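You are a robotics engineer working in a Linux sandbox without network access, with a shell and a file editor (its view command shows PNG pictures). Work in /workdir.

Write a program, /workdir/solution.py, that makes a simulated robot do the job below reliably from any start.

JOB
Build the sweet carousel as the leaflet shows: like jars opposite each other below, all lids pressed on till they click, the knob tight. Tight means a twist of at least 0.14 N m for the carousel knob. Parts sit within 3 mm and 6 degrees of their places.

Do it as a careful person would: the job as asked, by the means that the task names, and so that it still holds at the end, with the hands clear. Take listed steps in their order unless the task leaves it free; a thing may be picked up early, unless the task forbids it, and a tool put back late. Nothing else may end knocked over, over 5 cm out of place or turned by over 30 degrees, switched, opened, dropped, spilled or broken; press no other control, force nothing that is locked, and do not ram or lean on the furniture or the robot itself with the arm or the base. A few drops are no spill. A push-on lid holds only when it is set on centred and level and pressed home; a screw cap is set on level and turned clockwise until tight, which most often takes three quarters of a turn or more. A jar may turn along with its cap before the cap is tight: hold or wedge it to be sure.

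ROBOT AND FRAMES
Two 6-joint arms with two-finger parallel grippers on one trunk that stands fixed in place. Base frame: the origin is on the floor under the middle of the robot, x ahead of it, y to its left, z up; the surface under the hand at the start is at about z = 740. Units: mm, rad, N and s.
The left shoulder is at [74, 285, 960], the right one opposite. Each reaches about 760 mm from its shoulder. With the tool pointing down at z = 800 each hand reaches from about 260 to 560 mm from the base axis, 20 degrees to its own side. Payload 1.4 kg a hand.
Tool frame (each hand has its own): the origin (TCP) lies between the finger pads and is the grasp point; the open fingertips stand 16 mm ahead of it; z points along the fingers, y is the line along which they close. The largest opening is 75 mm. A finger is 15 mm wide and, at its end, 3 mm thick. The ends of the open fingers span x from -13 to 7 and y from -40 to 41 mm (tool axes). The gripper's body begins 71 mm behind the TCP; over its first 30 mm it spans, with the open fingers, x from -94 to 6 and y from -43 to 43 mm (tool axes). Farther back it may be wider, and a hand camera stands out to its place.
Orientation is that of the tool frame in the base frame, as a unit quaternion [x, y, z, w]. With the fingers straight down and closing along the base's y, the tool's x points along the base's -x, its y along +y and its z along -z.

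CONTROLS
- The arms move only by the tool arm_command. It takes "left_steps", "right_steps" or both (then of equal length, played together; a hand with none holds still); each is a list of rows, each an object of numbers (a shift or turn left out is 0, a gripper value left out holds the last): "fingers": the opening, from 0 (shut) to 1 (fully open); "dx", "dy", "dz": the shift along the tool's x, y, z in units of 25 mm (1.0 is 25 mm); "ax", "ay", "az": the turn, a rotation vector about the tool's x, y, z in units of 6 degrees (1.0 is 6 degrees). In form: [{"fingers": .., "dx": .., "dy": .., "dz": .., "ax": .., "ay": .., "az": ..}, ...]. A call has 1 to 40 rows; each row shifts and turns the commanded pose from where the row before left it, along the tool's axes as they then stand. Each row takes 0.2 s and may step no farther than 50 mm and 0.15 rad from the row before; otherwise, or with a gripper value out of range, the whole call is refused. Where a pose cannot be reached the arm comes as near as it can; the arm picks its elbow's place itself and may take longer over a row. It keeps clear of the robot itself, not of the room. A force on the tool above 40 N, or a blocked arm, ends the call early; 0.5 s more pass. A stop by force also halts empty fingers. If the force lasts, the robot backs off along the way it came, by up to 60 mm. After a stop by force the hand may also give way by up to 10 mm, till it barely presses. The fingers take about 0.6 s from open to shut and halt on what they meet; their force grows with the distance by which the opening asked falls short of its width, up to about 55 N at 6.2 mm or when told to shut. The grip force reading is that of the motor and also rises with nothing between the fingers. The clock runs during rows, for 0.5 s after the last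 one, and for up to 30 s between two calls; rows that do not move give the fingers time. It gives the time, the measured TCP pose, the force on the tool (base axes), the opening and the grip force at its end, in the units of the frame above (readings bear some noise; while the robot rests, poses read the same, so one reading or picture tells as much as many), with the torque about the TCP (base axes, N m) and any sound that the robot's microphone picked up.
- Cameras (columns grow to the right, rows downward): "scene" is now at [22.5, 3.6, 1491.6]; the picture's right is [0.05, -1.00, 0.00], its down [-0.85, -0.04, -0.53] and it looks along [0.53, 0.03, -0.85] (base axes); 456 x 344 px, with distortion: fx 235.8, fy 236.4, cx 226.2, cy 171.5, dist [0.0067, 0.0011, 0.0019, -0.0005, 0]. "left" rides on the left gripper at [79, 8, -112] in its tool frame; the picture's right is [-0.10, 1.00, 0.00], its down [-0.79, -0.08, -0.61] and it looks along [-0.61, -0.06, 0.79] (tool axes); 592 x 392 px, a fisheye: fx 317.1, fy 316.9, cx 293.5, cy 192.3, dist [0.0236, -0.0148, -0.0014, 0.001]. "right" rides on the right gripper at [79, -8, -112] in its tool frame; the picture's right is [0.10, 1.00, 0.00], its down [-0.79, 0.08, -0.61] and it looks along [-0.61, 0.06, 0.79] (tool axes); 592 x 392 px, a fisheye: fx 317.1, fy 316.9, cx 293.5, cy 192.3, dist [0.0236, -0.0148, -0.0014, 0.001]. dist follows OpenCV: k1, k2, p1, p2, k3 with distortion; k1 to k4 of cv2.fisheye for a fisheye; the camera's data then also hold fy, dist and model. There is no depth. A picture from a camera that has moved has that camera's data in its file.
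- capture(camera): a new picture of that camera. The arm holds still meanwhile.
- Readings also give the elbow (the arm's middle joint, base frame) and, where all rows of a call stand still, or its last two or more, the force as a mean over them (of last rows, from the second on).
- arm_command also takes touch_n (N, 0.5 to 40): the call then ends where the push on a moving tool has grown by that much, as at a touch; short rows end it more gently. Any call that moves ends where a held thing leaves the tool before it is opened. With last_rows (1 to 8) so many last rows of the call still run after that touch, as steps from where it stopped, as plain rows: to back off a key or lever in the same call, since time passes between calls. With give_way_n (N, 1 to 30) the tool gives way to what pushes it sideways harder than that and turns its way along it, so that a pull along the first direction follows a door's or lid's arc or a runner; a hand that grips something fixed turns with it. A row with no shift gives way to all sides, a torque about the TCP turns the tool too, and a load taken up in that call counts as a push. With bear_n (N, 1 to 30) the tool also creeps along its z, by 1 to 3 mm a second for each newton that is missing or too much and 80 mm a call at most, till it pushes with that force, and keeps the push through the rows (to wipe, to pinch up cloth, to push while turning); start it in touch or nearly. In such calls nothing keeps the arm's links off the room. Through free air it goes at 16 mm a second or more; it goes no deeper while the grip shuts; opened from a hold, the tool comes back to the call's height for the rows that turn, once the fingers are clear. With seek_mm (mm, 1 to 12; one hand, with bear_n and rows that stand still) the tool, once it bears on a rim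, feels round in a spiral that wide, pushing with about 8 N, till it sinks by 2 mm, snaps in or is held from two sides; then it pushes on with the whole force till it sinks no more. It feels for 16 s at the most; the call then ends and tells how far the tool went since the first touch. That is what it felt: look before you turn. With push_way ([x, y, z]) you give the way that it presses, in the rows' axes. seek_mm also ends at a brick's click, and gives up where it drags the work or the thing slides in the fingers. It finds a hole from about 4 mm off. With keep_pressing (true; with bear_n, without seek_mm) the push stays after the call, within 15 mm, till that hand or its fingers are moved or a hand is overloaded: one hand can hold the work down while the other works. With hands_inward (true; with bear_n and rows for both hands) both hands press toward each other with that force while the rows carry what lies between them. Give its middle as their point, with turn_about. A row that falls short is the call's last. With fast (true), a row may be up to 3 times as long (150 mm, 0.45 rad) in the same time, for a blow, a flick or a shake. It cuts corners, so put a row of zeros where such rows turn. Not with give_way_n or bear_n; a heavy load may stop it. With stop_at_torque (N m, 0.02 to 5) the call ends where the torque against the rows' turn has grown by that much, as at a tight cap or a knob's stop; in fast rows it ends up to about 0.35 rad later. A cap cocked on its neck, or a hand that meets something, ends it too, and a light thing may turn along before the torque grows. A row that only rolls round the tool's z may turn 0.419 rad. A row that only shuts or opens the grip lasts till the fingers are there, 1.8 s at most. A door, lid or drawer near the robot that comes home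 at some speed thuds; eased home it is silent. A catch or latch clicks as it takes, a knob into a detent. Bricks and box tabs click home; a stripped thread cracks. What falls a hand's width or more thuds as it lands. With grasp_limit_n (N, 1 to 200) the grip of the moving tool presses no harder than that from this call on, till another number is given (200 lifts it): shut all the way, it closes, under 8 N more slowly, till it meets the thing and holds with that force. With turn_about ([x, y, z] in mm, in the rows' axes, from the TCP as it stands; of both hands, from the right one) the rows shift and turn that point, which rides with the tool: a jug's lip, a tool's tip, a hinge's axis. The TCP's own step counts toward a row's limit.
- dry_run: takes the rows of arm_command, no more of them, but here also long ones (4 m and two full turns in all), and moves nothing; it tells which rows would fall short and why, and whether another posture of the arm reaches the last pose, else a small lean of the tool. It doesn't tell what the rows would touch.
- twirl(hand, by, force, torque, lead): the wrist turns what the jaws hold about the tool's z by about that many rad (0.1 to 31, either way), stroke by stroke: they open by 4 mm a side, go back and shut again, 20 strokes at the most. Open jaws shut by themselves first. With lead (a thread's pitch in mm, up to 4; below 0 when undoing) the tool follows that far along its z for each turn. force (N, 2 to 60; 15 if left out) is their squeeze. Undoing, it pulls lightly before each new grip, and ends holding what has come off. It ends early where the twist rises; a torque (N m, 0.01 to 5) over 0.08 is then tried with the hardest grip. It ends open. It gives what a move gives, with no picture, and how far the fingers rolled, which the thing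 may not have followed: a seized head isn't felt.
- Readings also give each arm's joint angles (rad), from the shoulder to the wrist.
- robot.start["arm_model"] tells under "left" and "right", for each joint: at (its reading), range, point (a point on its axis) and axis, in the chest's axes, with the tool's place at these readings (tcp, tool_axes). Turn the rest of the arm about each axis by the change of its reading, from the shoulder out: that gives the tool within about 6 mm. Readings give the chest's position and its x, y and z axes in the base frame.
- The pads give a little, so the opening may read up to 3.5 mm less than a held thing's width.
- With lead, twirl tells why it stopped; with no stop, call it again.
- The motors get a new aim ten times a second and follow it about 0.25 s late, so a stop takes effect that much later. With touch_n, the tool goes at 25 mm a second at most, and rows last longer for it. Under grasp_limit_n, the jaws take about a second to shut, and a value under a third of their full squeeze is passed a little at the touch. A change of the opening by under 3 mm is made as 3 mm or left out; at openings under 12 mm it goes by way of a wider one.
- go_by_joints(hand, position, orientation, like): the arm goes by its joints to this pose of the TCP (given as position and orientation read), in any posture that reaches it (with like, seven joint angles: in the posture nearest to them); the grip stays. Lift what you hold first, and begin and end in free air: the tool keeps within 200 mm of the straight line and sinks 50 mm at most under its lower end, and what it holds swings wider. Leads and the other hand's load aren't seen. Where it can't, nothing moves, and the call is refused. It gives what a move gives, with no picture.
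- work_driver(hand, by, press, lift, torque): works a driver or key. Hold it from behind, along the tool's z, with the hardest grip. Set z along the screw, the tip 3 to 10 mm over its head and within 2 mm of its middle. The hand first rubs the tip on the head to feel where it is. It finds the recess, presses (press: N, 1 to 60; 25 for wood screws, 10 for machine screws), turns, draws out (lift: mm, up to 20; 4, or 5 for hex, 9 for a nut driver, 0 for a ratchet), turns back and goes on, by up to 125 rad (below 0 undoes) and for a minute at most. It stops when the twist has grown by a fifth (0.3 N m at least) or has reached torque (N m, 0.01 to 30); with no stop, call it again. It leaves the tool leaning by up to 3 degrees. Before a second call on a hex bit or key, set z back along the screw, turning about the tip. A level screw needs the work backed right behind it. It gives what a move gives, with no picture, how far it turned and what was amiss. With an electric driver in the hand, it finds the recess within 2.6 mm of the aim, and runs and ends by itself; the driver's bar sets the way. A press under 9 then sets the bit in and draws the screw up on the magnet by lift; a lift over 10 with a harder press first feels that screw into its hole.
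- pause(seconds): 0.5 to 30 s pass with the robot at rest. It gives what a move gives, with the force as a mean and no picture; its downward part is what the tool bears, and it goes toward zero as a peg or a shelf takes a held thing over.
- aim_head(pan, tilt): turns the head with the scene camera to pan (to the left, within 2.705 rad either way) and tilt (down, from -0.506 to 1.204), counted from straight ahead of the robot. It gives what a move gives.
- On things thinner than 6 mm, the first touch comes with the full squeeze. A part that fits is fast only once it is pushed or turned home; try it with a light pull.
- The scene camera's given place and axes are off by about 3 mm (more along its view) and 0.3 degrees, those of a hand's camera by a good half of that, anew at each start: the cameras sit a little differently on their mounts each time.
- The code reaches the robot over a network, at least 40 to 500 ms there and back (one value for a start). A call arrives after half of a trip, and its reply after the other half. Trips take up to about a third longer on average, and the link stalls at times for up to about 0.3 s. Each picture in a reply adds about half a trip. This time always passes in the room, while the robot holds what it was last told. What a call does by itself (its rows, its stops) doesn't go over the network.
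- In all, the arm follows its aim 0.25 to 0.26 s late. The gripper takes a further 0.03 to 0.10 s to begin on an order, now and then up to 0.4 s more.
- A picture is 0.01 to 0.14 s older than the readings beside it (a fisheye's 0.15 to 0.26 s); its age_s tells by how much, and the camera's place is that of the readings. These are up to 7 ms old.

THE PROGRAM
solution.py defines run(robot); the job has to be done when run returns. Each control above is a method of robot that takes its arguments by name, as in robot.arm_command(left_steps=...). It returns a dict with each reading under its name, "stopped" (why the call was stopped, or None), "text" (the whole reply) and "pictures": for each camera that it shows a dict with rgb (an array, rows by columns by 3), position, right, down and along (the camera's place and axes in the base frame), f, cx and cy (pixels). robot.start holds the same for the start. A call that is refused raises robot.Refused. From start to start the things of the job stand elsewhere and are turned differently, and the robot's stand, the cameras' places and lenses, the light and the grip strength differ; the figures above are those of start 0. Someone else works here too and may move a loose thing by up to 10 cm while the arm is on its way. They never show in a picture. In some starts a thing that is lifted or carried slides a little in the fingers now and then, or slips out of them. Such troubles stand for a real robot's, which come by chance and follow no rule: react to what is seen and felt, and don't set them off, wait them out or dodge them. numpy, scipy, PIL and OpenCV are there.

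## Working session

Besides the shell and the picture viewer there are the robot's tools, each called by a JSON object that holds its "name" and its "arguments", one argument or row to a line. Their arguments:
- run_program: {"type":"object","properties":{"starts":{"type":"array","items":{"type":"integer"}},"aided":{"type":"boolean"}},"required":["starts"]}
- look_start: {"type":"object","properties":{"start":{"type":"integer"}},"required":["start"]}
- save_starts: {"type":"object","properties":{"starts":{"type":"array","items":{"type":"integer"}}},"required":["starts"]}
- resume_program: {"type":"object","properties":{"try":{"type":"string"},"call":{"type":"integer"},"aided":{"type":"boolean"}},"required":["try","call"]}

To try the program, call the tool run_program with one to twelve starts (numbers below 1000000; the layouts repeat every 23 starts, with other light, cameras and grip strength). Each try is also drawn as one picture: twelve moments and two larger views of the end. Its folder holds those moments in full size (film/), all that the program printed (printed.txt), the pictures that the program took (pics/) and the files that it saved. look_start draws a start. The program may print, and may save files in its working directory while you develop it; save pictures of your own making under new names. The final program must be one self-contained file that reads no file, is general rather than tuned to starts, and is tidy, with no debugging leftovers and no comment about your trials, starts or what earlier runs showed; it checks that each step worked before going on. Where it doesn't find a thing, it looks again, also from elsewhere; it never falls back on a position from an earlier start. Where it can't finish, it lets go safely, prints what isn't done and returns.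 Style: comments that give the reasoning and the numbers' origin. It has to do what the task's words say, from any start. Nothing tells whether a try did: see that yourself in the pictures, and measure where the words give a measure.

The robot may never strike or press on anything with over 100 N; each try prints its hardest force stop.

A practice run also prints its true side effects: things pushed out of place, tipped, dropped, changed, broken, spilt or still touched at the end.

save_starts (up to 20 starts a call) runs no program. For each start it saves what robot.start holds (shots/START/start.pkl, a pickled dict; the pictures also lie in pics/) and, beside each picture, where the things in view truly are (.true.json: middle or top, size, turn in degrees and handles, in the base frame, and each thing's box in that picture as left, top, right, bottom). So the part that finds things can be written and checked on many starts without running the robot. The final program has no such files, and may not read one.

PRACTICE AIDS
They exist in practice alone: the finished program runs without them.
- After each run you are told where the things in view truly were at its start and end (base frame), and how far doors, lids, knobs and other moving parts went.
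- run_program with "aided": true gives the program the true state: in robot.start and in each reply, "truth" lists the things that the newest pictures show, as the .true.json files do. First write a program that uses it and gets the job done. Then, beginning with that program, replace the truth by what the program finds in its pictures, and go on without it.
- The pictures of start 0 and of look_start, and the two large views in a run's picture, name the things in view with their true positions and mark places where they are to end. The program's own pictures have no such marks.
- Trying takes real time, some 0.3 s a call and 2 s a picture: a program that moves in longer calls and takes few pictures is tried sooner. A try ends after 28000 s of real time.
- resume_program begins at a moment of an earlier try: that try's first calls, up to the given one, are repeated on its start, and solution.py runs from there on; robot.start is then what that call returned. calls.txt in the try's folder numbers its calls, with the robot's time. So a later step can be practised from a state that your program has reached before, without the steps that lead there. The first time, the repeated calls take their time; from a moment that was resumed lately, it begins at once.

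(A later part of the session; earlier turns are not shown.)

```bash
cd /workdir && cat src/e_world.py
```

```text
# ---------------------------------------------------------------- the table, its parts and the cameras

# Parts that can't be mistaken come first, so that they rule out look-alikes: a lid for a washer, a label for the knob.
SEARCH_ORDER = ("large tier", "small tier", "foot", "blue lid", "grape jar", "lemon jar", "mint jar", "white lid",
                "washer", "knob", "sleeve")


class World:
    def __init__(self, robot):
        self.robot, self.belief = robot, Belief()
        self.arms = {hand: Arm(robot, self.belief, hand) for hand in SIDE}
        self.head = Node(self.belief, None, camera_frame(robot.start["pictures"]["scene"]), np.zeros(6))
        self.scene = Node(self.belief, self.head, np.eye(4), play(3, 5, .3, .3))
        self.parts = []
        self.area = np.zeros((1, 3))        # the sides of the parts' first hull, under which there surely is table
        self.ghosts = []                    # finds (kind, camera, pose) that another view did not bear out
        self.upset = False                  # whether anything has happened that may have toppled a part
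        self.easels = []                    # their poses
        self.easel_planes = []              # for each of their bodies, the planes that bound it
        eye = self.head.pose()
        # The head starts out turned to the work.
        self.middle = eye[:3, 3] + eye[:3, 2] * (TABLE - eye[2, 3]) / eye[2, 2]

    def named(self, name):
        return [part for part in self.parts if part.name == name]

    def add(self, name):
        self.parts.append(Part(self.belief, name))
        return self.parts[-1]

    def shoot(self, camera):
        picture = self.robot.capture(camera=camera)["pictures"][camera]
        if camera == "scene":
            self.head.local = camera_frame(picture)
            return Shot(picture, self.scene)
        arm = self.arms[camera]
        # A picture is older than the place that comes with it, so it is of use only if the arm has stopped rocking.
        for _ in range(3):
            if np.linalg.norm(rotvec((invert(arm.read_pose @ arm.mount) @ camera_frame(picture))[:3, :3])) > .3 * DEG:
                arm.read(self.robot.pause(seconds=.5))
                picture = self.robot.capture(camera=camera)["pictures"][camera]
        # The picture's data give the tool's axes to more digits than the readings do.
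        arm.set_joints(inverse(camera, frame(arm.read_pose[:3, 3], (camera_frame(picture) @ invert(arm.mount))[:3, :3])))
        shot = Shot(picture, arm.camera)
        finger = np.array([(7, 0, 16), (7, 3, 16), (-9, 0, 16), (7, 23, -55), (7, 23, -70), (7, 0, -70), (-68, 0, -62)])
        shapes = [(1, (finger + [0, arm.opening / 2, 0]) * [1, side, 1]) for side in (1, -1)]
        shapes += [(2, [(7, y, z) for y in (-55, 0, 55) for z in (-60, -130)] + [(-68, y, -60) for y in (-40, 40)])]
        for mark, corners in shapes:
            hull = cv2.convexHull(shot.pixels(apply(invert(arm.camera.local), corners)).astype(np.int32))
            cv2.fillConvexPoly(shot.blocked, hull, mark)
        shot.blocked = cv2.dilate(shot.blocked, np.ones((11, 11), np.uint8))
        return shot

    def loose(self, part):
        """Whether it stands on the table with nothing on it, or only a lid that has clicked."""
        return part.parent is None and not any(other.parent is part and not other.clicked for other in self.parts)

    def seen(self, part):
        return part.sighting is not None and part.sighting.share > 0

    def missed(self, part):
        """Whether the newest picture should have shown the part, but did not."""
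        return part.sighting is not None and part.sighting.share == 0

    def lose(self, part):
        """The part isn't where it was believed to be; it will be looked for on the table."""
        for other in self.parts:
            if other.parent is part and not other.clicked:
                self.lose(other)
        part.reset(None, frame([*part.place()[:2], TABLE]), play(10))
        self.ghosts += [part.origin] if part.origin else []
        part.lost, part.fitted, part.seat, part.origin = True, False, None, None

    def outside(self, places):
        """About how far these places lie outside the area in which the parts were first found."""
        return (places[:, :2] @ self.area[:, :2].T + self.area[:, 2]).max(1)

    def note_easels(self, shot):
        self.easels = find_easels(shot, self.middle)
        self.easel_planes = [ConvexHull(apply(T, body)).equations for T in self.easels for body in EASEL_BODIES]

    def easel_room(self, blobs):
        """How far each blob is from the easels. Their place is known only to 6 mm, so an overlap of up to that much
        counts as a tight squeeze, and does not bar a narrow gap."""
        room = np.full(len(blobs), 1e3)
        for planes in self.easel_planes:
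            extent = blobs[:, 3:] @ [np.hypot(planes[:, 0], planes[:, 1]), abs(planes[:, 2]), np.ones(len(planes))]
            room = np.minimum(room, (blobs[:, :3] @ planes[:, :3].T + planes[:, 3] - extent).max(1))
        return room + np.interp(room, (-6, 5), (8, 0))

    def behind_easels(self, eye, places):
        """Which of these places are hidden by an easel, so that all that shows there is a drawing on the leaflet."""
        behind = np.zeros(len(places), bool)
        for corners in (apply(T, EASEL) for T in self.easels):
            planes = ConvexHull(np.vstack([corners, eye + 9 * (corners - eye)])).equations
            behind |= ((places + 10 * UP) @ planes[:, :3].T + planes[:, 3]).max(1) < -4
        return behind

    def arms_in(self, shot):
        """Balls for the arms that may hide things in this picture."""
        return np.vstack([np.vstack(arm.balls(arm.pose(), arm.opening)) + [0, 0, 0, 4]
                          for arm in self.arms.values() if arm.camera is not shot.camera])

    def outlines(self, shot, parts, edges=None):
        """The unhidden outline of each of these parts, or of other edges of theirs."""
        eye = shot.camera.pose()[:3, 3]
        poses = {part: part.pose() for part in self.parts if not part.lost}
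        balls, lines = self.arms_in(shot), {}
        for part in parts:
            T = poses[part]
            line = outline(edges or part.kind.edges, apply(invert(T), eye))
            if part.parent:
                # Off the table, a white part may show against the still whiter leaflet.
                line.mix[(line.mix > 0).all(1)] = 0
            # Others are grown by a millimetre, as an edge right beside theirs is spoilt; the part itself is shrunk.
            near = [(other, pose, -1.5 if other is part else 1) for other, pose in poses.items()
                    if np.linalg.norm(np.cross(pose[:3, 3] - eye, unit(T[:3, 3] - eye))) < 330]
            clear = ~hidden(eye, apply(T, line.points), near, balls)
            lines[part] = Outline(*(column[clear] for column in line))
        return lines

    def look(self, camera):
        """Takes a picture and lets every part that shows in it correct the belief."""
        shot = self.shoot(camera)
        tipping = shot.camera.motion()[3:5]
        if np.trace(tipping @ self.belief.cov @ tipping.T) > DEG ** 2:
            # While the camera's own pose is vague, one wrong edge would mislead. A first pass trusts each part little.
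            shot.accuracy = 12 * MODEL_ACCURACY
            self.match_all(shot)
            shot.accuracy = MODEL_ACCURACY
        self.match_all(shot)
        for part in self.parts:
            if self.loose(part) and not part.lost:
                # A miss counts where at least 30 px of outline should have shown.
                doubted = self.missed(part) and part.sighting.length > 30 and shot.overlooks(part.place())
                part.credit = min(3, part.credit + self.seen(part) - doubted)
                part.origin = part.origin if part.credit < 2 else None
                if doubted and part.credit <= 0:
                    self.lose(part)
        self.search(shot)
        for part in self.parts:
            if part.lies() and len(part.kind.solids) > 1 and self.seen(part) and camera != "scene":
                self.tell_ends(shot, part)
        return shot

    def tell_ends(self, shot, part):
        """A lying part fits nearly as well end for end: of a jar, only the faint glass tells where the neck is."""
        ways = [part.local, end_for_end(part.kind, part.local)]
        for i, sign in enumerate((1, -1)):
            part.local = ways[i]
            seen = fit_outline(shot, ways[i], self.outlines(shot, [part])[part], np.diag(first_doubt(part.kind, ways[i]) ** 2))
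            ways[i] = part.local = ways[i] @ nudge(seen.step) if seen and i else ways[i]
            line = self.outlines(shot, [part], part.kind.glass)[part]
            uv, normal, length, _ = shot.trace(ways[i], line)
            shows = shot.shows(uv)
            if shows.any():
                part.way_round += sign * length[shows] @ shot.edge_strength(uv[shows], normal[shows], line.mix[shows])
        part.local = ways[0]
        if part.way_round < 0:
            part.reset(None, ways[1], first_doubt(part.kind, ways[1]) / 2)
            part.way_round *= -1

    def match_all(self, shot):
        for part in self.parts:
            part.sighting = None
        ahead = [part for part in self.parts if not part.lost and apply(invert(shot.camera.pose()), part.place())[2] > -60]
        # What a tier carries can't be looked for till it is known how the tier is turned.
        for tier in [part for part in ahead if part.spin_unknown()]:
            self.match_anew(shot, tier)
        lines = self.outlines(shot, [part for part in ahead if part.sighting is None
                                     and not any(host.spin_unknown() for host in part.chain())])

        def clearness(part):
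            uv, _, length, _ = shot.trace(part.pose(), lines[part])
            return (length * shot.shows(uv) * lines[part].mix.any(1)).sum() / (1 + len(part.kind.pockets))

        # The clearest go first: each match narrows the search for the next.
        for part in sorted((part for part in lines if len(lines[part].points) >= 10), key=clearness, reverse=True):
            self.match(shot, part, lines[part])

    def doubts(self, part):
        """Ever wider covariances for how a part may have moved unnoticed."""
        if isinstance(part.parent, Arm):
            # A held part can shift and swivel between the pads, but only within their plane.
            modes = adjoint(invert(part.local) @ frame([0, 0, 8]))[:, [0, 2, 4]] * [2.5, 2.5, 4 * DEG]
            return [size * modes @ modes.T for size in (0, 1, 9)]
        return [np.diag(part.table_play(across) ** 2) for across in ((0, 7) if self.loose(part) else (0,))]

    def match(self, shot, part, line):
        mapping = part.motion_against(shot.camera)
        doubts = self.doubts(part)
        for i, doubt in enumerate(doubts):
            seen = fit_outline(shot, part.pose(), line, mapping @ self.belief.cov @ mapping.T + doubt,
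                               held=part.parent is shot.camera.parent)
            if seen is None:
                return
            # A part that has moved must match better to be believed. The surprise is a chi-square of few degrees.
            if seen.share > (.62 if i or part.lies() else .45) and seen.surprise < (25 if i + 1 == len(doubts) else 14):
                self.belief.cov[part.states, part.states] += doubt
                self.belief.learn(mapping, seen.information, seen.pull)
                part.sighting = seen
                return
            part.sighting = seen._replace(share=0)

    def match_anew(self, shot, part):
        """Matches a part of which it isn't known how it is turned: a tier first by its rim alone."""
        line = self.outlines(shot, [part])[part]
        if part.kind.pockets:
            self.match(shot, part, Outline(*(column[line.edge < 3] for column in line)))
            if self.missed(part) or not self.find_spin(shot, part):
                return
            line = self.outlines(shot, [part])[part]
        self.match(shot, part, line)

    def find_spin(self, shot, tier):
        """Fits a tier's pockets and what stands in them at turns 12 degrees apart, to half a pocket's spacing either
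        way. True if one turn suits clearly better than the others."""
        mapping = tier.motion_against(shot.camera)
        family = [part for part in self.parts if tier in part.chain()]
        half, tries = np.pi / len(tier.kind.pockets), []
        for angle in np.linspace(-half, half, int(half / (6 * DEG)) + 1):
            cov = mapping @ self.belief.cov @ mapping.T
            cov[5], cov[:, 5] = 0, 0
            cov[5, 5] = (2.5 * DEG) ** 2
            with tier.turned(angle):
                pieces = []
                for part, line in self.outlines(shot, family).items():
                    line = moved(line, invert(tier.pose()) @ part.pose())
                    pieces.append([column[(line.edge > 2) | (part is not tier)] for column in line])
                seen = fit_outline(shot, tier.pose(), Outline(*map(np.concatenate, zip(*pieces))), cov)
            # Short outlines match by chance, so 30 px are counted against each.
            tries.append((seen.share * seen.length / (seen.length + 30), angle + seen.step[5]) if seen else (0, angle))
        share, angle = max(tries)
        clear = share > np.median([share for share, _ in tries]) + .15
        if clear:
            tier.spin_by(angle, 2)
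        return clear

    def jostle(self, part, spun=4):
        """After a touch, this part and those that bear it may sit anywhere within their play."""
        *seated, base = part.chain()
        for part in seated:
            part.settle(play(0, spun=spun * bool(part.kind.pockets)))
        self.belief.loosen(base, play(.5))

    def centred(self, part, seat):
        """A held part has gone into its seat, so it stands within a millimetre of the seat's middle."""
        self.belief.loosen(part, play(2))
        self.belief.learn(part.motion_against(seat.host)[:2], np.eye(2), apply(invert(part.pose()), seat.place())[:2])

    def table_colour(self, shot, middle):
        """The median colour of the table top around a place; the parts cover too little of it to matter."""
        uv = shot.project(grid(middle, 180, 12))
        uv = uv[shot.shows(uv)]
        if len(uv) > 30:
            colour = np.median(shot.sample(shot.image, uv), 0)
            # White can be no brighter than 255, and must still stand out from a table in glare.
            return colour * min(1, 140 / colour.max())

    def search(self, shot):
        """Looks in this picture for parts that were never found, or that are not where they were."""
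        for name in SEARCH_ORDER:
            strays = [part for part in self.named(name) if self.loose(part) and (part.lost or self.missed(part))]
            unknown = KINDS[name].count - len(self.named(name))
            if not strays and not unknown:
                continue
            # Someone else moves a thing by 100 mm at the most; a lost one may be anywhere among the others.
            anywhere = unknown or any(part.lost for part in strays)
            middle = self.middle if anywhere else np.r_[np.mean([part.place()[:2] for part in strays], 0), TABLE]
            places = grid(middle, 750 if anywhere else 125 + max(apart(part.place(), middle) for part in strays), 3)
            reach = np.min([apart(places, shoulder(hand)) for hand in SIDE], 0)
            likely = (reach < 800) & (reach > 120) & shot.overlooks(places) & (self.outside(places) < (999 if unknown else 130))
            likely &= ~self.behind_easels(shot.camera.place(), places)
            colour = self.table_colour(shot, middle)
            if colour is None or not likely.any():
                continue
            found = self.discover(shot, KINDS[name], places[likely], colour, strays)
            # What falls over comes to rest within a few hands' widths.
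            likely &= np.any([apart(places, part.place()) < 280 for part in strays], 0)
            if self.upset and KINDS[name].toppled and likely.any():
                found += self.discover(shot, KINDS[name], places[likely], colour, strays, toppled=True)
            taken = []
            for _, T in sorted(found, key=lambda entry: -entry[0]):
                place = T[:3, 3]
                if any(apart(place, at) < 45 and abs(T[2, 2] - up) > .5 for at, up in taken) or any(
                        name == other and camera is shot.camera and abs(T - pose)[:3, 2:].dot([20, 1]).max() < 15
                        for other, camera, pose in self.ghosts):
                    continue
                nearest = min(strays, key=lambda part: apart(part.place(), place), default=None)
                if nearest and (apart(nearest.place(), place) < 125 or not unknown and nearest.lost):
                    strays.remove(nearest)
                elif unknown:
                    nearest, unknown = self.add(name), unknown - 1
                else:
                    continue
                taken.append((place, T[2, 2]))
                nearest.reset(None, T, 2 * first_doubt(nearest.kind, T))
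                nearest.lost, nearest.credit, nearest.origin, nearest.way_round = False, 1, (name, shot.camera, T), 0.0
                self.match_anew(shot, nearest)

    def discover(self, shot, kind, places, colour, strays, toppled=False):
        """Poses in which the picture shows a part of this kind that no known part accounts for, each with a score."""
        eye, balls = shot.camera.place(), self.arms_in(shot)
        known = [(part, part.pose(), 1) for part in self.parts if not part.lost and part not in strays]
        found = []
        for score, place, T in candidates(shot, kind, places, colour, toppled):
            patch = apply(T, [kind.patch[0] * (not toppled), 0, kind.patch[1]])
            if hidden(eye, eye + (1 if toppled else 2) * (patch - eye)[None], known, balls)[0] or any(
                    pose[2, 3] < TABLE + 20 and apart(pose[:3, 3], place) < part.kind.solids[0][0] + kind.solids[0][0] - 6
                    for part, pose, _ in known):
                continue
            # A thing that stands on the table has table around it, which a lamp's glare makes up to 2.6 times as bright.
            uv = shot.project(place + (kind.solids[0][0] + 16 + 20 * toppled) * ray(np.arange(24) * 15 * DEG))
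            around, plain = (tinted(shot.sample(shot.image, uv) / colour, (0, 360, 0, .5, most)).mean() for most in (2.6, 1.6))
            line = outline(kind.edges, apply(invert(T), eye))
            used = (toppled | (line.edge < 3)) & ~hidden(eye, apply(T, line.points), known, balls)
            doubt = first_doubt(kind, T) * [1, 1, 1, 1, 1, 0] + (not toppled) * play(0, .5)
            seen = fit_outline(shot, T, Outline(*(column[used] for column in line)), np.diag(doubt ** 2))
            if seen and seen.share > .6 and around > .4:
                # A lying part has more ways to fit by chance, which is counted against it.
                found.append((score + seen.share + (around + plain) / 4 - .1 * toppled, T @ nudge(seen.step * (toppled | (np.arange(6) < 2)))))
        return found


def first_doubt(kind, T):
    """How far off a part may be from the pose in which the search has come upon it."""
    if tilt(T) > 45 * DEG:
        return np.array([kind.toppled[1] / 10, 3, 3, 6 * DEG, kind.toppled[1] / 2 * DEG, 0])
    return play(3, spun=20 * bool(kind.pockets))
```

```bash
cd /workdir && cat src/g_hands.py
```

```text
# ---------------------------------------------------------------- looking about, taking and setting down

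class Hands:
    """The basic skills. One arm works at a time while the other waits at its own side."""

    def __init__(self, robot):
        self.robot, self.world = robot, World(robot)
        self.arms = list(self.world.arms.values())

    def planner(self, arm, *until):
        return Planner(self.world, arm, *until)

    # -- moving about

    def rest_pose(self, arm):
        """Folded and swung outward, where the arm hides nothing from the head."""
        side, ahead = -SIDE[arm.hand], bearing(self.world.middle)
        angle = side * (1.15 + max(side * ahead, 0))
        return frame(shoulder(arm.hand) + 240 * ray(angle) + 45 * UP, attitude(angle, 0))

    def park(self, arm):
        if arm.short_of(self.rest_pose(arm)) > 40:
            arm.follow(self.planner(arm).route(self.rest_pose(arm), arm.opening))

    def travel(self, arm, goal, opening=None):
        for other in self.arms:
            if other is not arm:
                self.park(other)
        for tolerance in (8, 8, 12):
            arm.follow(self.planner(arm).route(goal, max(arm.opening, opening or 0)), opening)
            if arm.short_of(goal) < tolerance:
                return
        raise Trouble(f"the {arm.hand} arm doesn't get where it is sent")

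    def unfold(self):
        """Before anything is known, each hand draws back above the spindle's height, and only then swings aside."""
        for arm in self.arms:
            start, rest = arm.pose(), self.rest_pose(arm)
            angle = bearing(start[:3, 3] - shoulder(arm.hand))
            back = frame(shoulder(arm.hand) + 240 * ray(angle) + 45 * UP, start[:3, :3])
            arm.follow(arm.swing([start, back, rest], 35))

    def withdraw(self, arm, *touched):
        """Draws the open fingers back and up, clear of what they were at."""
        start, planner = arm.pose(), self.planner(arm)
        ways = [up * UP - back * ray(heading_of(start)) for back, up in ((45, 45), (20, 50), (60, 20), (0, 50), (50, 0))]
        strains = [planner.strain([shifted(start, u * way) for u in (.5, 1)], arm.opening, touched=touched) for way in ways]
        arm.move(shifted(start, ways[np.argmin(strains + .3 * np.arange(len(ways)))]), step=20)

    # -- finding

    def peek(self, arm, place, distance=300, slope=45 * DEG, aside=0.0):
        """Looks at a place with a hand's camera, from about this far and this steeply, if the arm can."""
        planner, own = self.planner(arm), bearing(place - shoulder(arm.hand))
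        options = []
        for off, more, further in itertools.product(np.arange(-60, 61, 20) * DEG, np.array([0, -12, 12, -24]) * DEG, (0, 50, 100)):
            # The middle of the free view lies 22 degrees ahead of the tool's z.
            R = attitude(own + aside + off, max(68 * DEG - slope - more, 0))
            eye = place - (distance + further) * (np.cos(slope + more) * ray(own + aside + off) - np.sin(slope + more) * UP)
            options.append((abs(off) + 2 * abs(more) + further / 150, frame(eye - R @ arm.mount[:3, 3], R)))
        poses = (T for _, T in sorted(options, key=lambda option: option[0])
                 if T[2, 3] > CLUTTER_TOP + 40 and arm.room_in_joints(T) > .1 and planner.room(T, FULL_OPENING) > 35)
        for T in itertools.islice(poses, 3):
            with suppress(Trouble):
                self.travel(arm, T, FULL_OPENING)
                return self.world.look(arm.hand)

    def nearest_arms(self, place):
        return sorted(self.arms, key=lambda arm: apart(place, shoulder(arm.hand)))

    def peek_at(self, part, aside):
        return self.peek(self.nearest_arms(part.place())[0], part.place(), 260, 55 * DEG, aside)

    def views(self):
        """Looks at the table from one side after another, pausing after each."""
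        world = self.world
        yield world.look("scene")
        for aside, part in itertools.product((0, .7), world.parts):
            if part.lost:
                yield self.peek_at(part, aside)
        for arm in self.arms:
            self.park(arm)
        yield world.look("scene")
        for arm in self.arms:
            own = bearing(world.middle - shoulder(arm.hand))
            for off, radius in ((0, 600), (.6, 550), (1.2, 400), (0, 330), (-.6, 500)):
                yield self.peek(arm, np.r_[(shoulder(arm.hand) + radius * ray(own - SIDE[arm.hand] * off))[:2], TABLE], 330, 55 * DEG)
            self.park(arm)
        pan, down = self.robot.start["head pan, tilt"]
        for aside in (.6, -.6):
            self.robot.aim_head(pan=pan + aside, tilt=down)
            world.look("scene")
            yield self.robot.aim_head(pan=pan, tilt=down)

    def absent(self, names):
        """Those of these kinds of which a part is missing, or has shown in just one picture."""
        return [name for name in names if KINDS[name].count > sum(
            not part.lost and not part.origin for part in self.world.named(name))]

    def find(self, names):
        """Looks about till all parts of these kinds are known."""
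        world, views = self.world, self.views()
        while self.absent(names):
            if next(views, self) is self:
                world.ghosts.clear()
                world.upset = True
                raise Trouble("can't find the " + ", ".join(self.absent(names)))
            # A find that no closer look bears out would keep the real part from being looked for.
            for part in [part for part in world.parts if part.name in names]:
                for aside in (0, .7):
                    if part.origin:
                        self.peek_at(part, aside)
                if part.origin:
                    world.lose(part)

    def survey(self):
        """Finds the parts. Seeing them through its own camera from two sides also calibrates each arm."""
        world = self.world
        self.unfold()
        overview = world.shoot("scene")
        world.note_easels(overview)
        world.look("scene")
        for arm in self.arms:
            places = sorted((part.place() for part in world.parts), key=lambda place: apart(place, shoulder(arm.hand)))
            self.peek(arm, np.mean(places[:8] or [world.middle], 0), 330, 60 * DEG, .3)
            self.peek(arm, world.middle + 40 * UP, 330, 38 * DEG)
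        # By now it is known better from where that picture was taken.
        world.note_easels(overview)
        try:
            self.find(KINDS)
        except Trouble as trouble:
            print(f"Starting although it {trouble}.")
        world.area = ConvexHull([*grid(world.middle, 60, 30)[:, :2], *(part.place()[:2] for part in world.parts if not part.lost)]).equations

    # -- taking

    def reach(self, arm, part, grasp):
        """Brings the open fingers round a part; grasp() gives the tool's pose for where the part is believed to be.
        False if it turns out to stand elsewhere, so that a new plan is needed."""
        world, kind, planner, planned = self.world, part.kind, self.planner(arm), part.place()
        T = grasp()
        # In a narrow place the fingers open less, sharing the room between their inner and outer sides.
        opening = open_width(kind, max((11, 9, 7, 5), key=lambda spare: min(
            spare, planner.room(T, open_width(kind, spare), touched=(part, "table")) + 2)))
        # The first look is from above all the clutter, since things may have been moved meanwhile.
        rise = max(CLUTTER_TOP + 15 - TABLE - kind.grip[1] * (not part.lies()), hover_height(kind) + 20)
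        back = rise * T[:3, 2] * [1, 1, 0] / T[2, 2] - 15 * ray(heading_of(T))
        views = [shifted(T, rise * UP + share * back) for share in (1, .6, .3, 0)]
        views = [T for T in views if not part.seat and arm.room_in_joints(T) > .05 and planner.room(T, opening) > 15]
        for view in views[:1] + [None]:
            self.travel(arm, hovering(kind, grasp()) if view is None else view, opening)
            world.look(arm.hand)
            if not world.seen(part) and part.seat:
                self.confirm(arm, part)
                self.travel(arm, hovering(kind, grasp()), opening)
            elif world.missed(part) or view is None and self.spread(part, arm) > 2:
                world.lose(part)
            if part.lost or apart(part.place(), planned) > 12 or self.planner(arm).room(grasp(), opening, touched=(part, "table")) < 1:
                return False
        allowance = np.zeros(3)
        for _ in range(5):
            arm.move(shifted(grasp(), allowance), free=False)
            miss = (grasp() - arm.pose())[:3, 3]
            if np.linalg.norm(miss) < 4.5 and arm.lowest(arm.pose(), opening) < part.place()[2] + kind.solids[-1][2] - 3:
                return True
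            # Far out, the joints' friction alone makes the hand miss by some millimetres, partly alike each time.
            # A hand that is too high goes on down, which leaves the friction on the side where it was.
            high = miss[2] < -np.hypot(*miss[:2])
            allowance += (.9 if high else .6) * miss
            if np.linalg.norm(allowance) > 20 or np.hypot(*miss[:2]) > 12:
                break
            if not high:
                arm.move(hovering(kind, grasp()))
        self.back_off(arm, part, f"the hand stopped short of the {part.name}")

    def back_off(self, arm, part, why):
        arm.grip(open_width(part.kind, 7))
        self.withdraw(arm, part)
        self.world.belief.loosen(part, play(2, 2, 2) if part.seat else part.table_play(8))
        raise Trouble(why)

    def pinch(self, arm, part, force):
        arm.grip(0, grasp_limit_n=force)
        # The pads give by up to 3.5 mm.
        if not -5 < arm.opening - 2 * part.kind.grip[0] < 2.5:
            self.back_off(arm, part, f"the fingers closed to {arm.opening:.0f} mm on the {part.name}")

    def take(self, arm, part, grasp, force=35):
        """Picks a part up, unless it turns out to stand elsewhere. 35 N hold all but a tier with a wide margin."""
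        if not self.reach(arm, part, grasp):
            return False
        self.pinch(arm, part, force)
        # The fingers bring the part to their middle and square it to their faces.
        T, tool = part.pose(), arm.pose()
        across = tool[:3, 1] @ T[:3, :3]
        skew = np.cross(across, UP)
        held = T @ nudge(np.r_[0, 0, 0, skew * across[2]])
        held[:3, 3] -= tool[:3, 1] * (tool[:3, 1] @ (apply(held, [0, 0, part.kind.grip[1] + 4]) - tool[:3, 3]))
        kept = np.eye(6)
        kept[:3, :3] -= np.outer(across, across)
        kept[3:, 3:] -= np.outer(skew, skew)
        part.hang(arm, held, kept, play(.3, .3, .5))
        arm.held = part
        self.lift(arm)
        return True

    def lift(self, arm):
        """From a seat a part must come straight up. From the table it leaves up and back, or, if it lies partly
        under the robot's plate, toward where it gains room."""
        part, start, planner = arm.held, arm.pose(), self.planner(arm)

        def room(way):
            mid, end = (planner.room(shifted(start, u * way), arm.opening, cargo=(part, part.local)) for u in (.5, 1))
            return min(mid + 5, end, 5) if arm.room_in_joints(shifted(start, way)) > 0 else -99

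        rise = hover_height(part.kind) * UP
        asides = [-15 * ray(heading_of(start))] + [far * ray(angle * DEG) for far in (30, 60) for angle in range(0, 360, 45)]
        way = rise if part.seat else max((rise + 15 * UP + aside for aside in asides), key=room)
        arm.move(shifted(start, way), step=15, free=not part.seat)

    def still_holds(self, arm):
        arm.grip(0)
        return arm.opening > 10

    # -- setting down

    def spread(self, part, host):
        """How well a part's place is known across its host's axis: the standard deviation in the worse direction."""
        mapping = part.motion_against(host)[:2]
        return np.sqrt(np.linalg.eigvalsh(mapping @ self.world.belief.cov @ mapping.T).max())

    def inspect(self, arm, seat, spread):
        """Looks at the held part over its seat. The hand's camera judges distance poorly, so the head helps out."""
        world, part = self.world, arm.held
        hosts = seat.host.chain() if seat.host else []
        stack = [other for other in world.parts if hosts and hosts[-1] in other.chain()]
        part_seen, stack_seen = False, not hosts
        for camera in (arm.hand, "scene"):
            world.look(camera)
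            part_seen, stack_seen = part_seen or world.seen(part), stack_seen or any(map(world.seen, stack))
            if seat.tier() and world.missed(seat.host):
                world.jostle(seat.host, spun=15)
            elif part_seen and stack_seen and (not hosts or self.spread(part, seat.host) < spread):
                return
        if not stack_seen:
            world.belief.loosen(hosts[-1], play(35))
            raise Trouble("the carousel isn't where it was")
        if not part_seen:
            raise Trouble(f"the {part.name} doesn't show in the hand")

    def lower(self, arm, seat):
        """Brings the held part over a seat and lowers it in as far as the hand can go."""
        part, top = arm.held, max(seat.catches, default=0)

        def plan():
            strain, heading, slide = self.planner(arm).setting(part, part.local, seat)
            if strain == np.inf:
                raise Trouble(f"the {part.name} can't be set down as it is held")
            return heading, slide

        def at(height, aside=0):
            return tool_for(resting(part.kind, part.local, seat.tip), seat.place() + height * UP + aside, heading)

        heading, slide = plan()
        self.travel(arm, at(top + 30))
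        self.inspect(arm, seat, 3)
        heading, slide = plan()
        arm.move(at(top + 7))
        if seat.catches:
            self.inspect(arm, seat, .6)
            # The joints' friction swallows small corrections, so each is made with a fresh run-up.
            for _ in range(3):
                if apart(part.place(), seat.place()) > .8:
                    arm.move(at(top + 28))
                    arm.move(at(top + 7))
        try:
            for catch in seat.catches:
                # The soft arm presses with about 2 N if the part catches. Circling then lets it find the way in,
                # mostly nearer and farther, which the hand's camera judges worst.
                arm.move(at(catch - 9), free=False)
                for farther in (-2, -5.5, 2, 5.5, None):
                    if (part.place() - seat.place())[2] < catch - min(5, .62 * catch):
                        break
                    if farther is None:
                        raise Trouble(f"the {part.name} catches on its way down")
                    arm.follow([at(catch - 2, farther * ray(heading) + 3 * np.sin(np.pi * u) ** .5 * ray(4 * np.pi * u))
                                for u in np.arange(1, 13) / 12.01], free=False, push=1.5)
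                self.world.centred(part, seat)
            if min(seat.catches, default=9) > slide + 8:
                arm.move(at(slide - 3), free=False)
        except Trouble:
            if self.still_holds(arm):
                arm.move(at(top + 30), free=False)
            raise

    def let_go(self, arm, seat):
        """Opens the fingers and draws them away. Till a picture shows it, the part is only roughly in its seat."""
        part = arm.held
        if seat.host:
            self.world.jostle(seat.host)
        part.seat, arm.held = seat, None
        part.settle(play(1.2, 2.2, 2.5, 10 * bool(part.kind.pockets)) * (seat.play > 0))
        arm.grip(open_width(part.kind, 7))
        self.withdraw(arm, part, seat.host or "table")
        if not seat.host:
            part.seat, part.credit = None, 1
        if abs(seat.tip) > 40 * DEG:
            self.world.upset = True
            self.world.lose(part)

    def confirm(self, arm, part):
        """Looks whether a part on the carousel sits in its seat, from other sides too before it says no."""
        if part.clicked:
            # A lid that has clicked is one piece with its jar, which is what may be out of place.
            part.fitted, part = True, part.parent
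        world, seat, ever_seen = self.world, part.seat, False
        middle = seat.place() + part.kind.solids[-1][2] / 2 * UP
        for view in ("here", .5, "scene", -.5):
            if view in ("here", "scene"):
                world.look(arm.hand if view == "here" else view)
            else:
                self.peek(arm, middle, 220, 35 * DEG, view)
            ever_seen |= world.seen(part)
            # The job allows 3 mm and 6 degrees; a loaded tier leans by up to 4 degrees on the spindle.
            off = part.local[:3, 3] - seat.spot
            part.fitted = (world.seen(part) and np.hypot(*off[:2]) < 2.4 and abs(off[2]) < 2.2
                           and tilt(part.local) < (5.5 if part.kind.pockets else 4) * DEG)
            if part.fitted:
                part.settle(play(0, spun=10 if part.spin_unknown() else 2))
                return
            if not world.seen(part):
                world.jostle(part, spun=15)
                world.belief.loosen(part, play(3, 4, 5))
        if not ever_seen:
            self.world.lose(part)
        raise Trouble(f"the {part.name} doesn't sit in its place")

    def free_spot(self, arm, part, hold, tip=0.0, taker=None, lean=None, shunned=()):
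        """A seat on the table, clear of the shunned blobs, where the arm can set a part down, and the taker, if any,
        can get it with this lean when its turn comes. None if there is none."""
        arms = [arm, taker or arm]
        now, later = self.planner(arm), self.planner(arms[1], part.name)
        places = grid(self.world.middle, 700, 25)
        # A part that is laid down may roll, so it keeps away from the table's edge.
        lays = abs(tip) > 40 * DEG
        places = places[self.world.outside(places) <= -40 * lays]
        columns = np.array([blob(place, part.kind.solids[0][0] + 40 * abs(np.sin(tip)), 100) for place in places])
        room = gaps(columns, np.vstack([now.but((part, "table")), later.but((part, "table")), *shunned])).min(1)
        room = np.minimum(room, self.world.easel_room(columns))
        # An arm is most at ease about 450 mm from its shoulder.
        unease = np.max([abs(apart(places, shoulder(a.hand)) - 450) for a in arms], 0) - 4 * np.minimum(room, 45)
        options = [(np.inf, None)]
        # It is laid across the arm's plane: the wrist then has the range to stand it up from either end.
        for aside in np.array([90, -90] if lays else [0] if taker else [0, 80, -80]) * DEG:
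            reachable = (i for i in np.argsort(unease) if room[i] > 12 and arm.room_in_joints(tool_for(
                resting(part.kind, hold, tip), places[i] + 30 * UP, bearing(places[i] - shoulder(arm.hand)) + aside)) > .1)
            for i in itertools.islice(reachable, 0, 60, 2):
                seat = Seat(None, places[i], (), play(1 + 15 * abs(np.sin(tip)), spun=2), tip, aside)
                strain = now.setting(part, hold, seat)[0] + 10 / room[i] + aside ** 2 + lays * apart(places[i], shoulder(arm.hand)) / 100
                options.append((strain + (later.pick(part, lean, places[i])[0] if taker else 0), seat))
        return cheapest(options)[1]

    def empty_hands(self):
        """After a mishap: puts what is still held on the table, upright if the hold allows, and notes what has
        slipped away."""
        for arm in self.arms:
            part = arm.held
            if part and self.still_holds(arm):
                seats = (self.free_spot(arm, part, part.local, tip * DEG) for tip in (0, 12, -12, 25, -25, 90, -90))
                seat = next(filter(None, seats), None)
                if seat is None:
                    raise Trouble(f"there is no free spot for the {part.name}")
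                self.lower(arm, seat)
                self.let_go(arm, seat)
            elif part:
                self.world.lose(part)
                arm.held, self.world.upset = None, True
```

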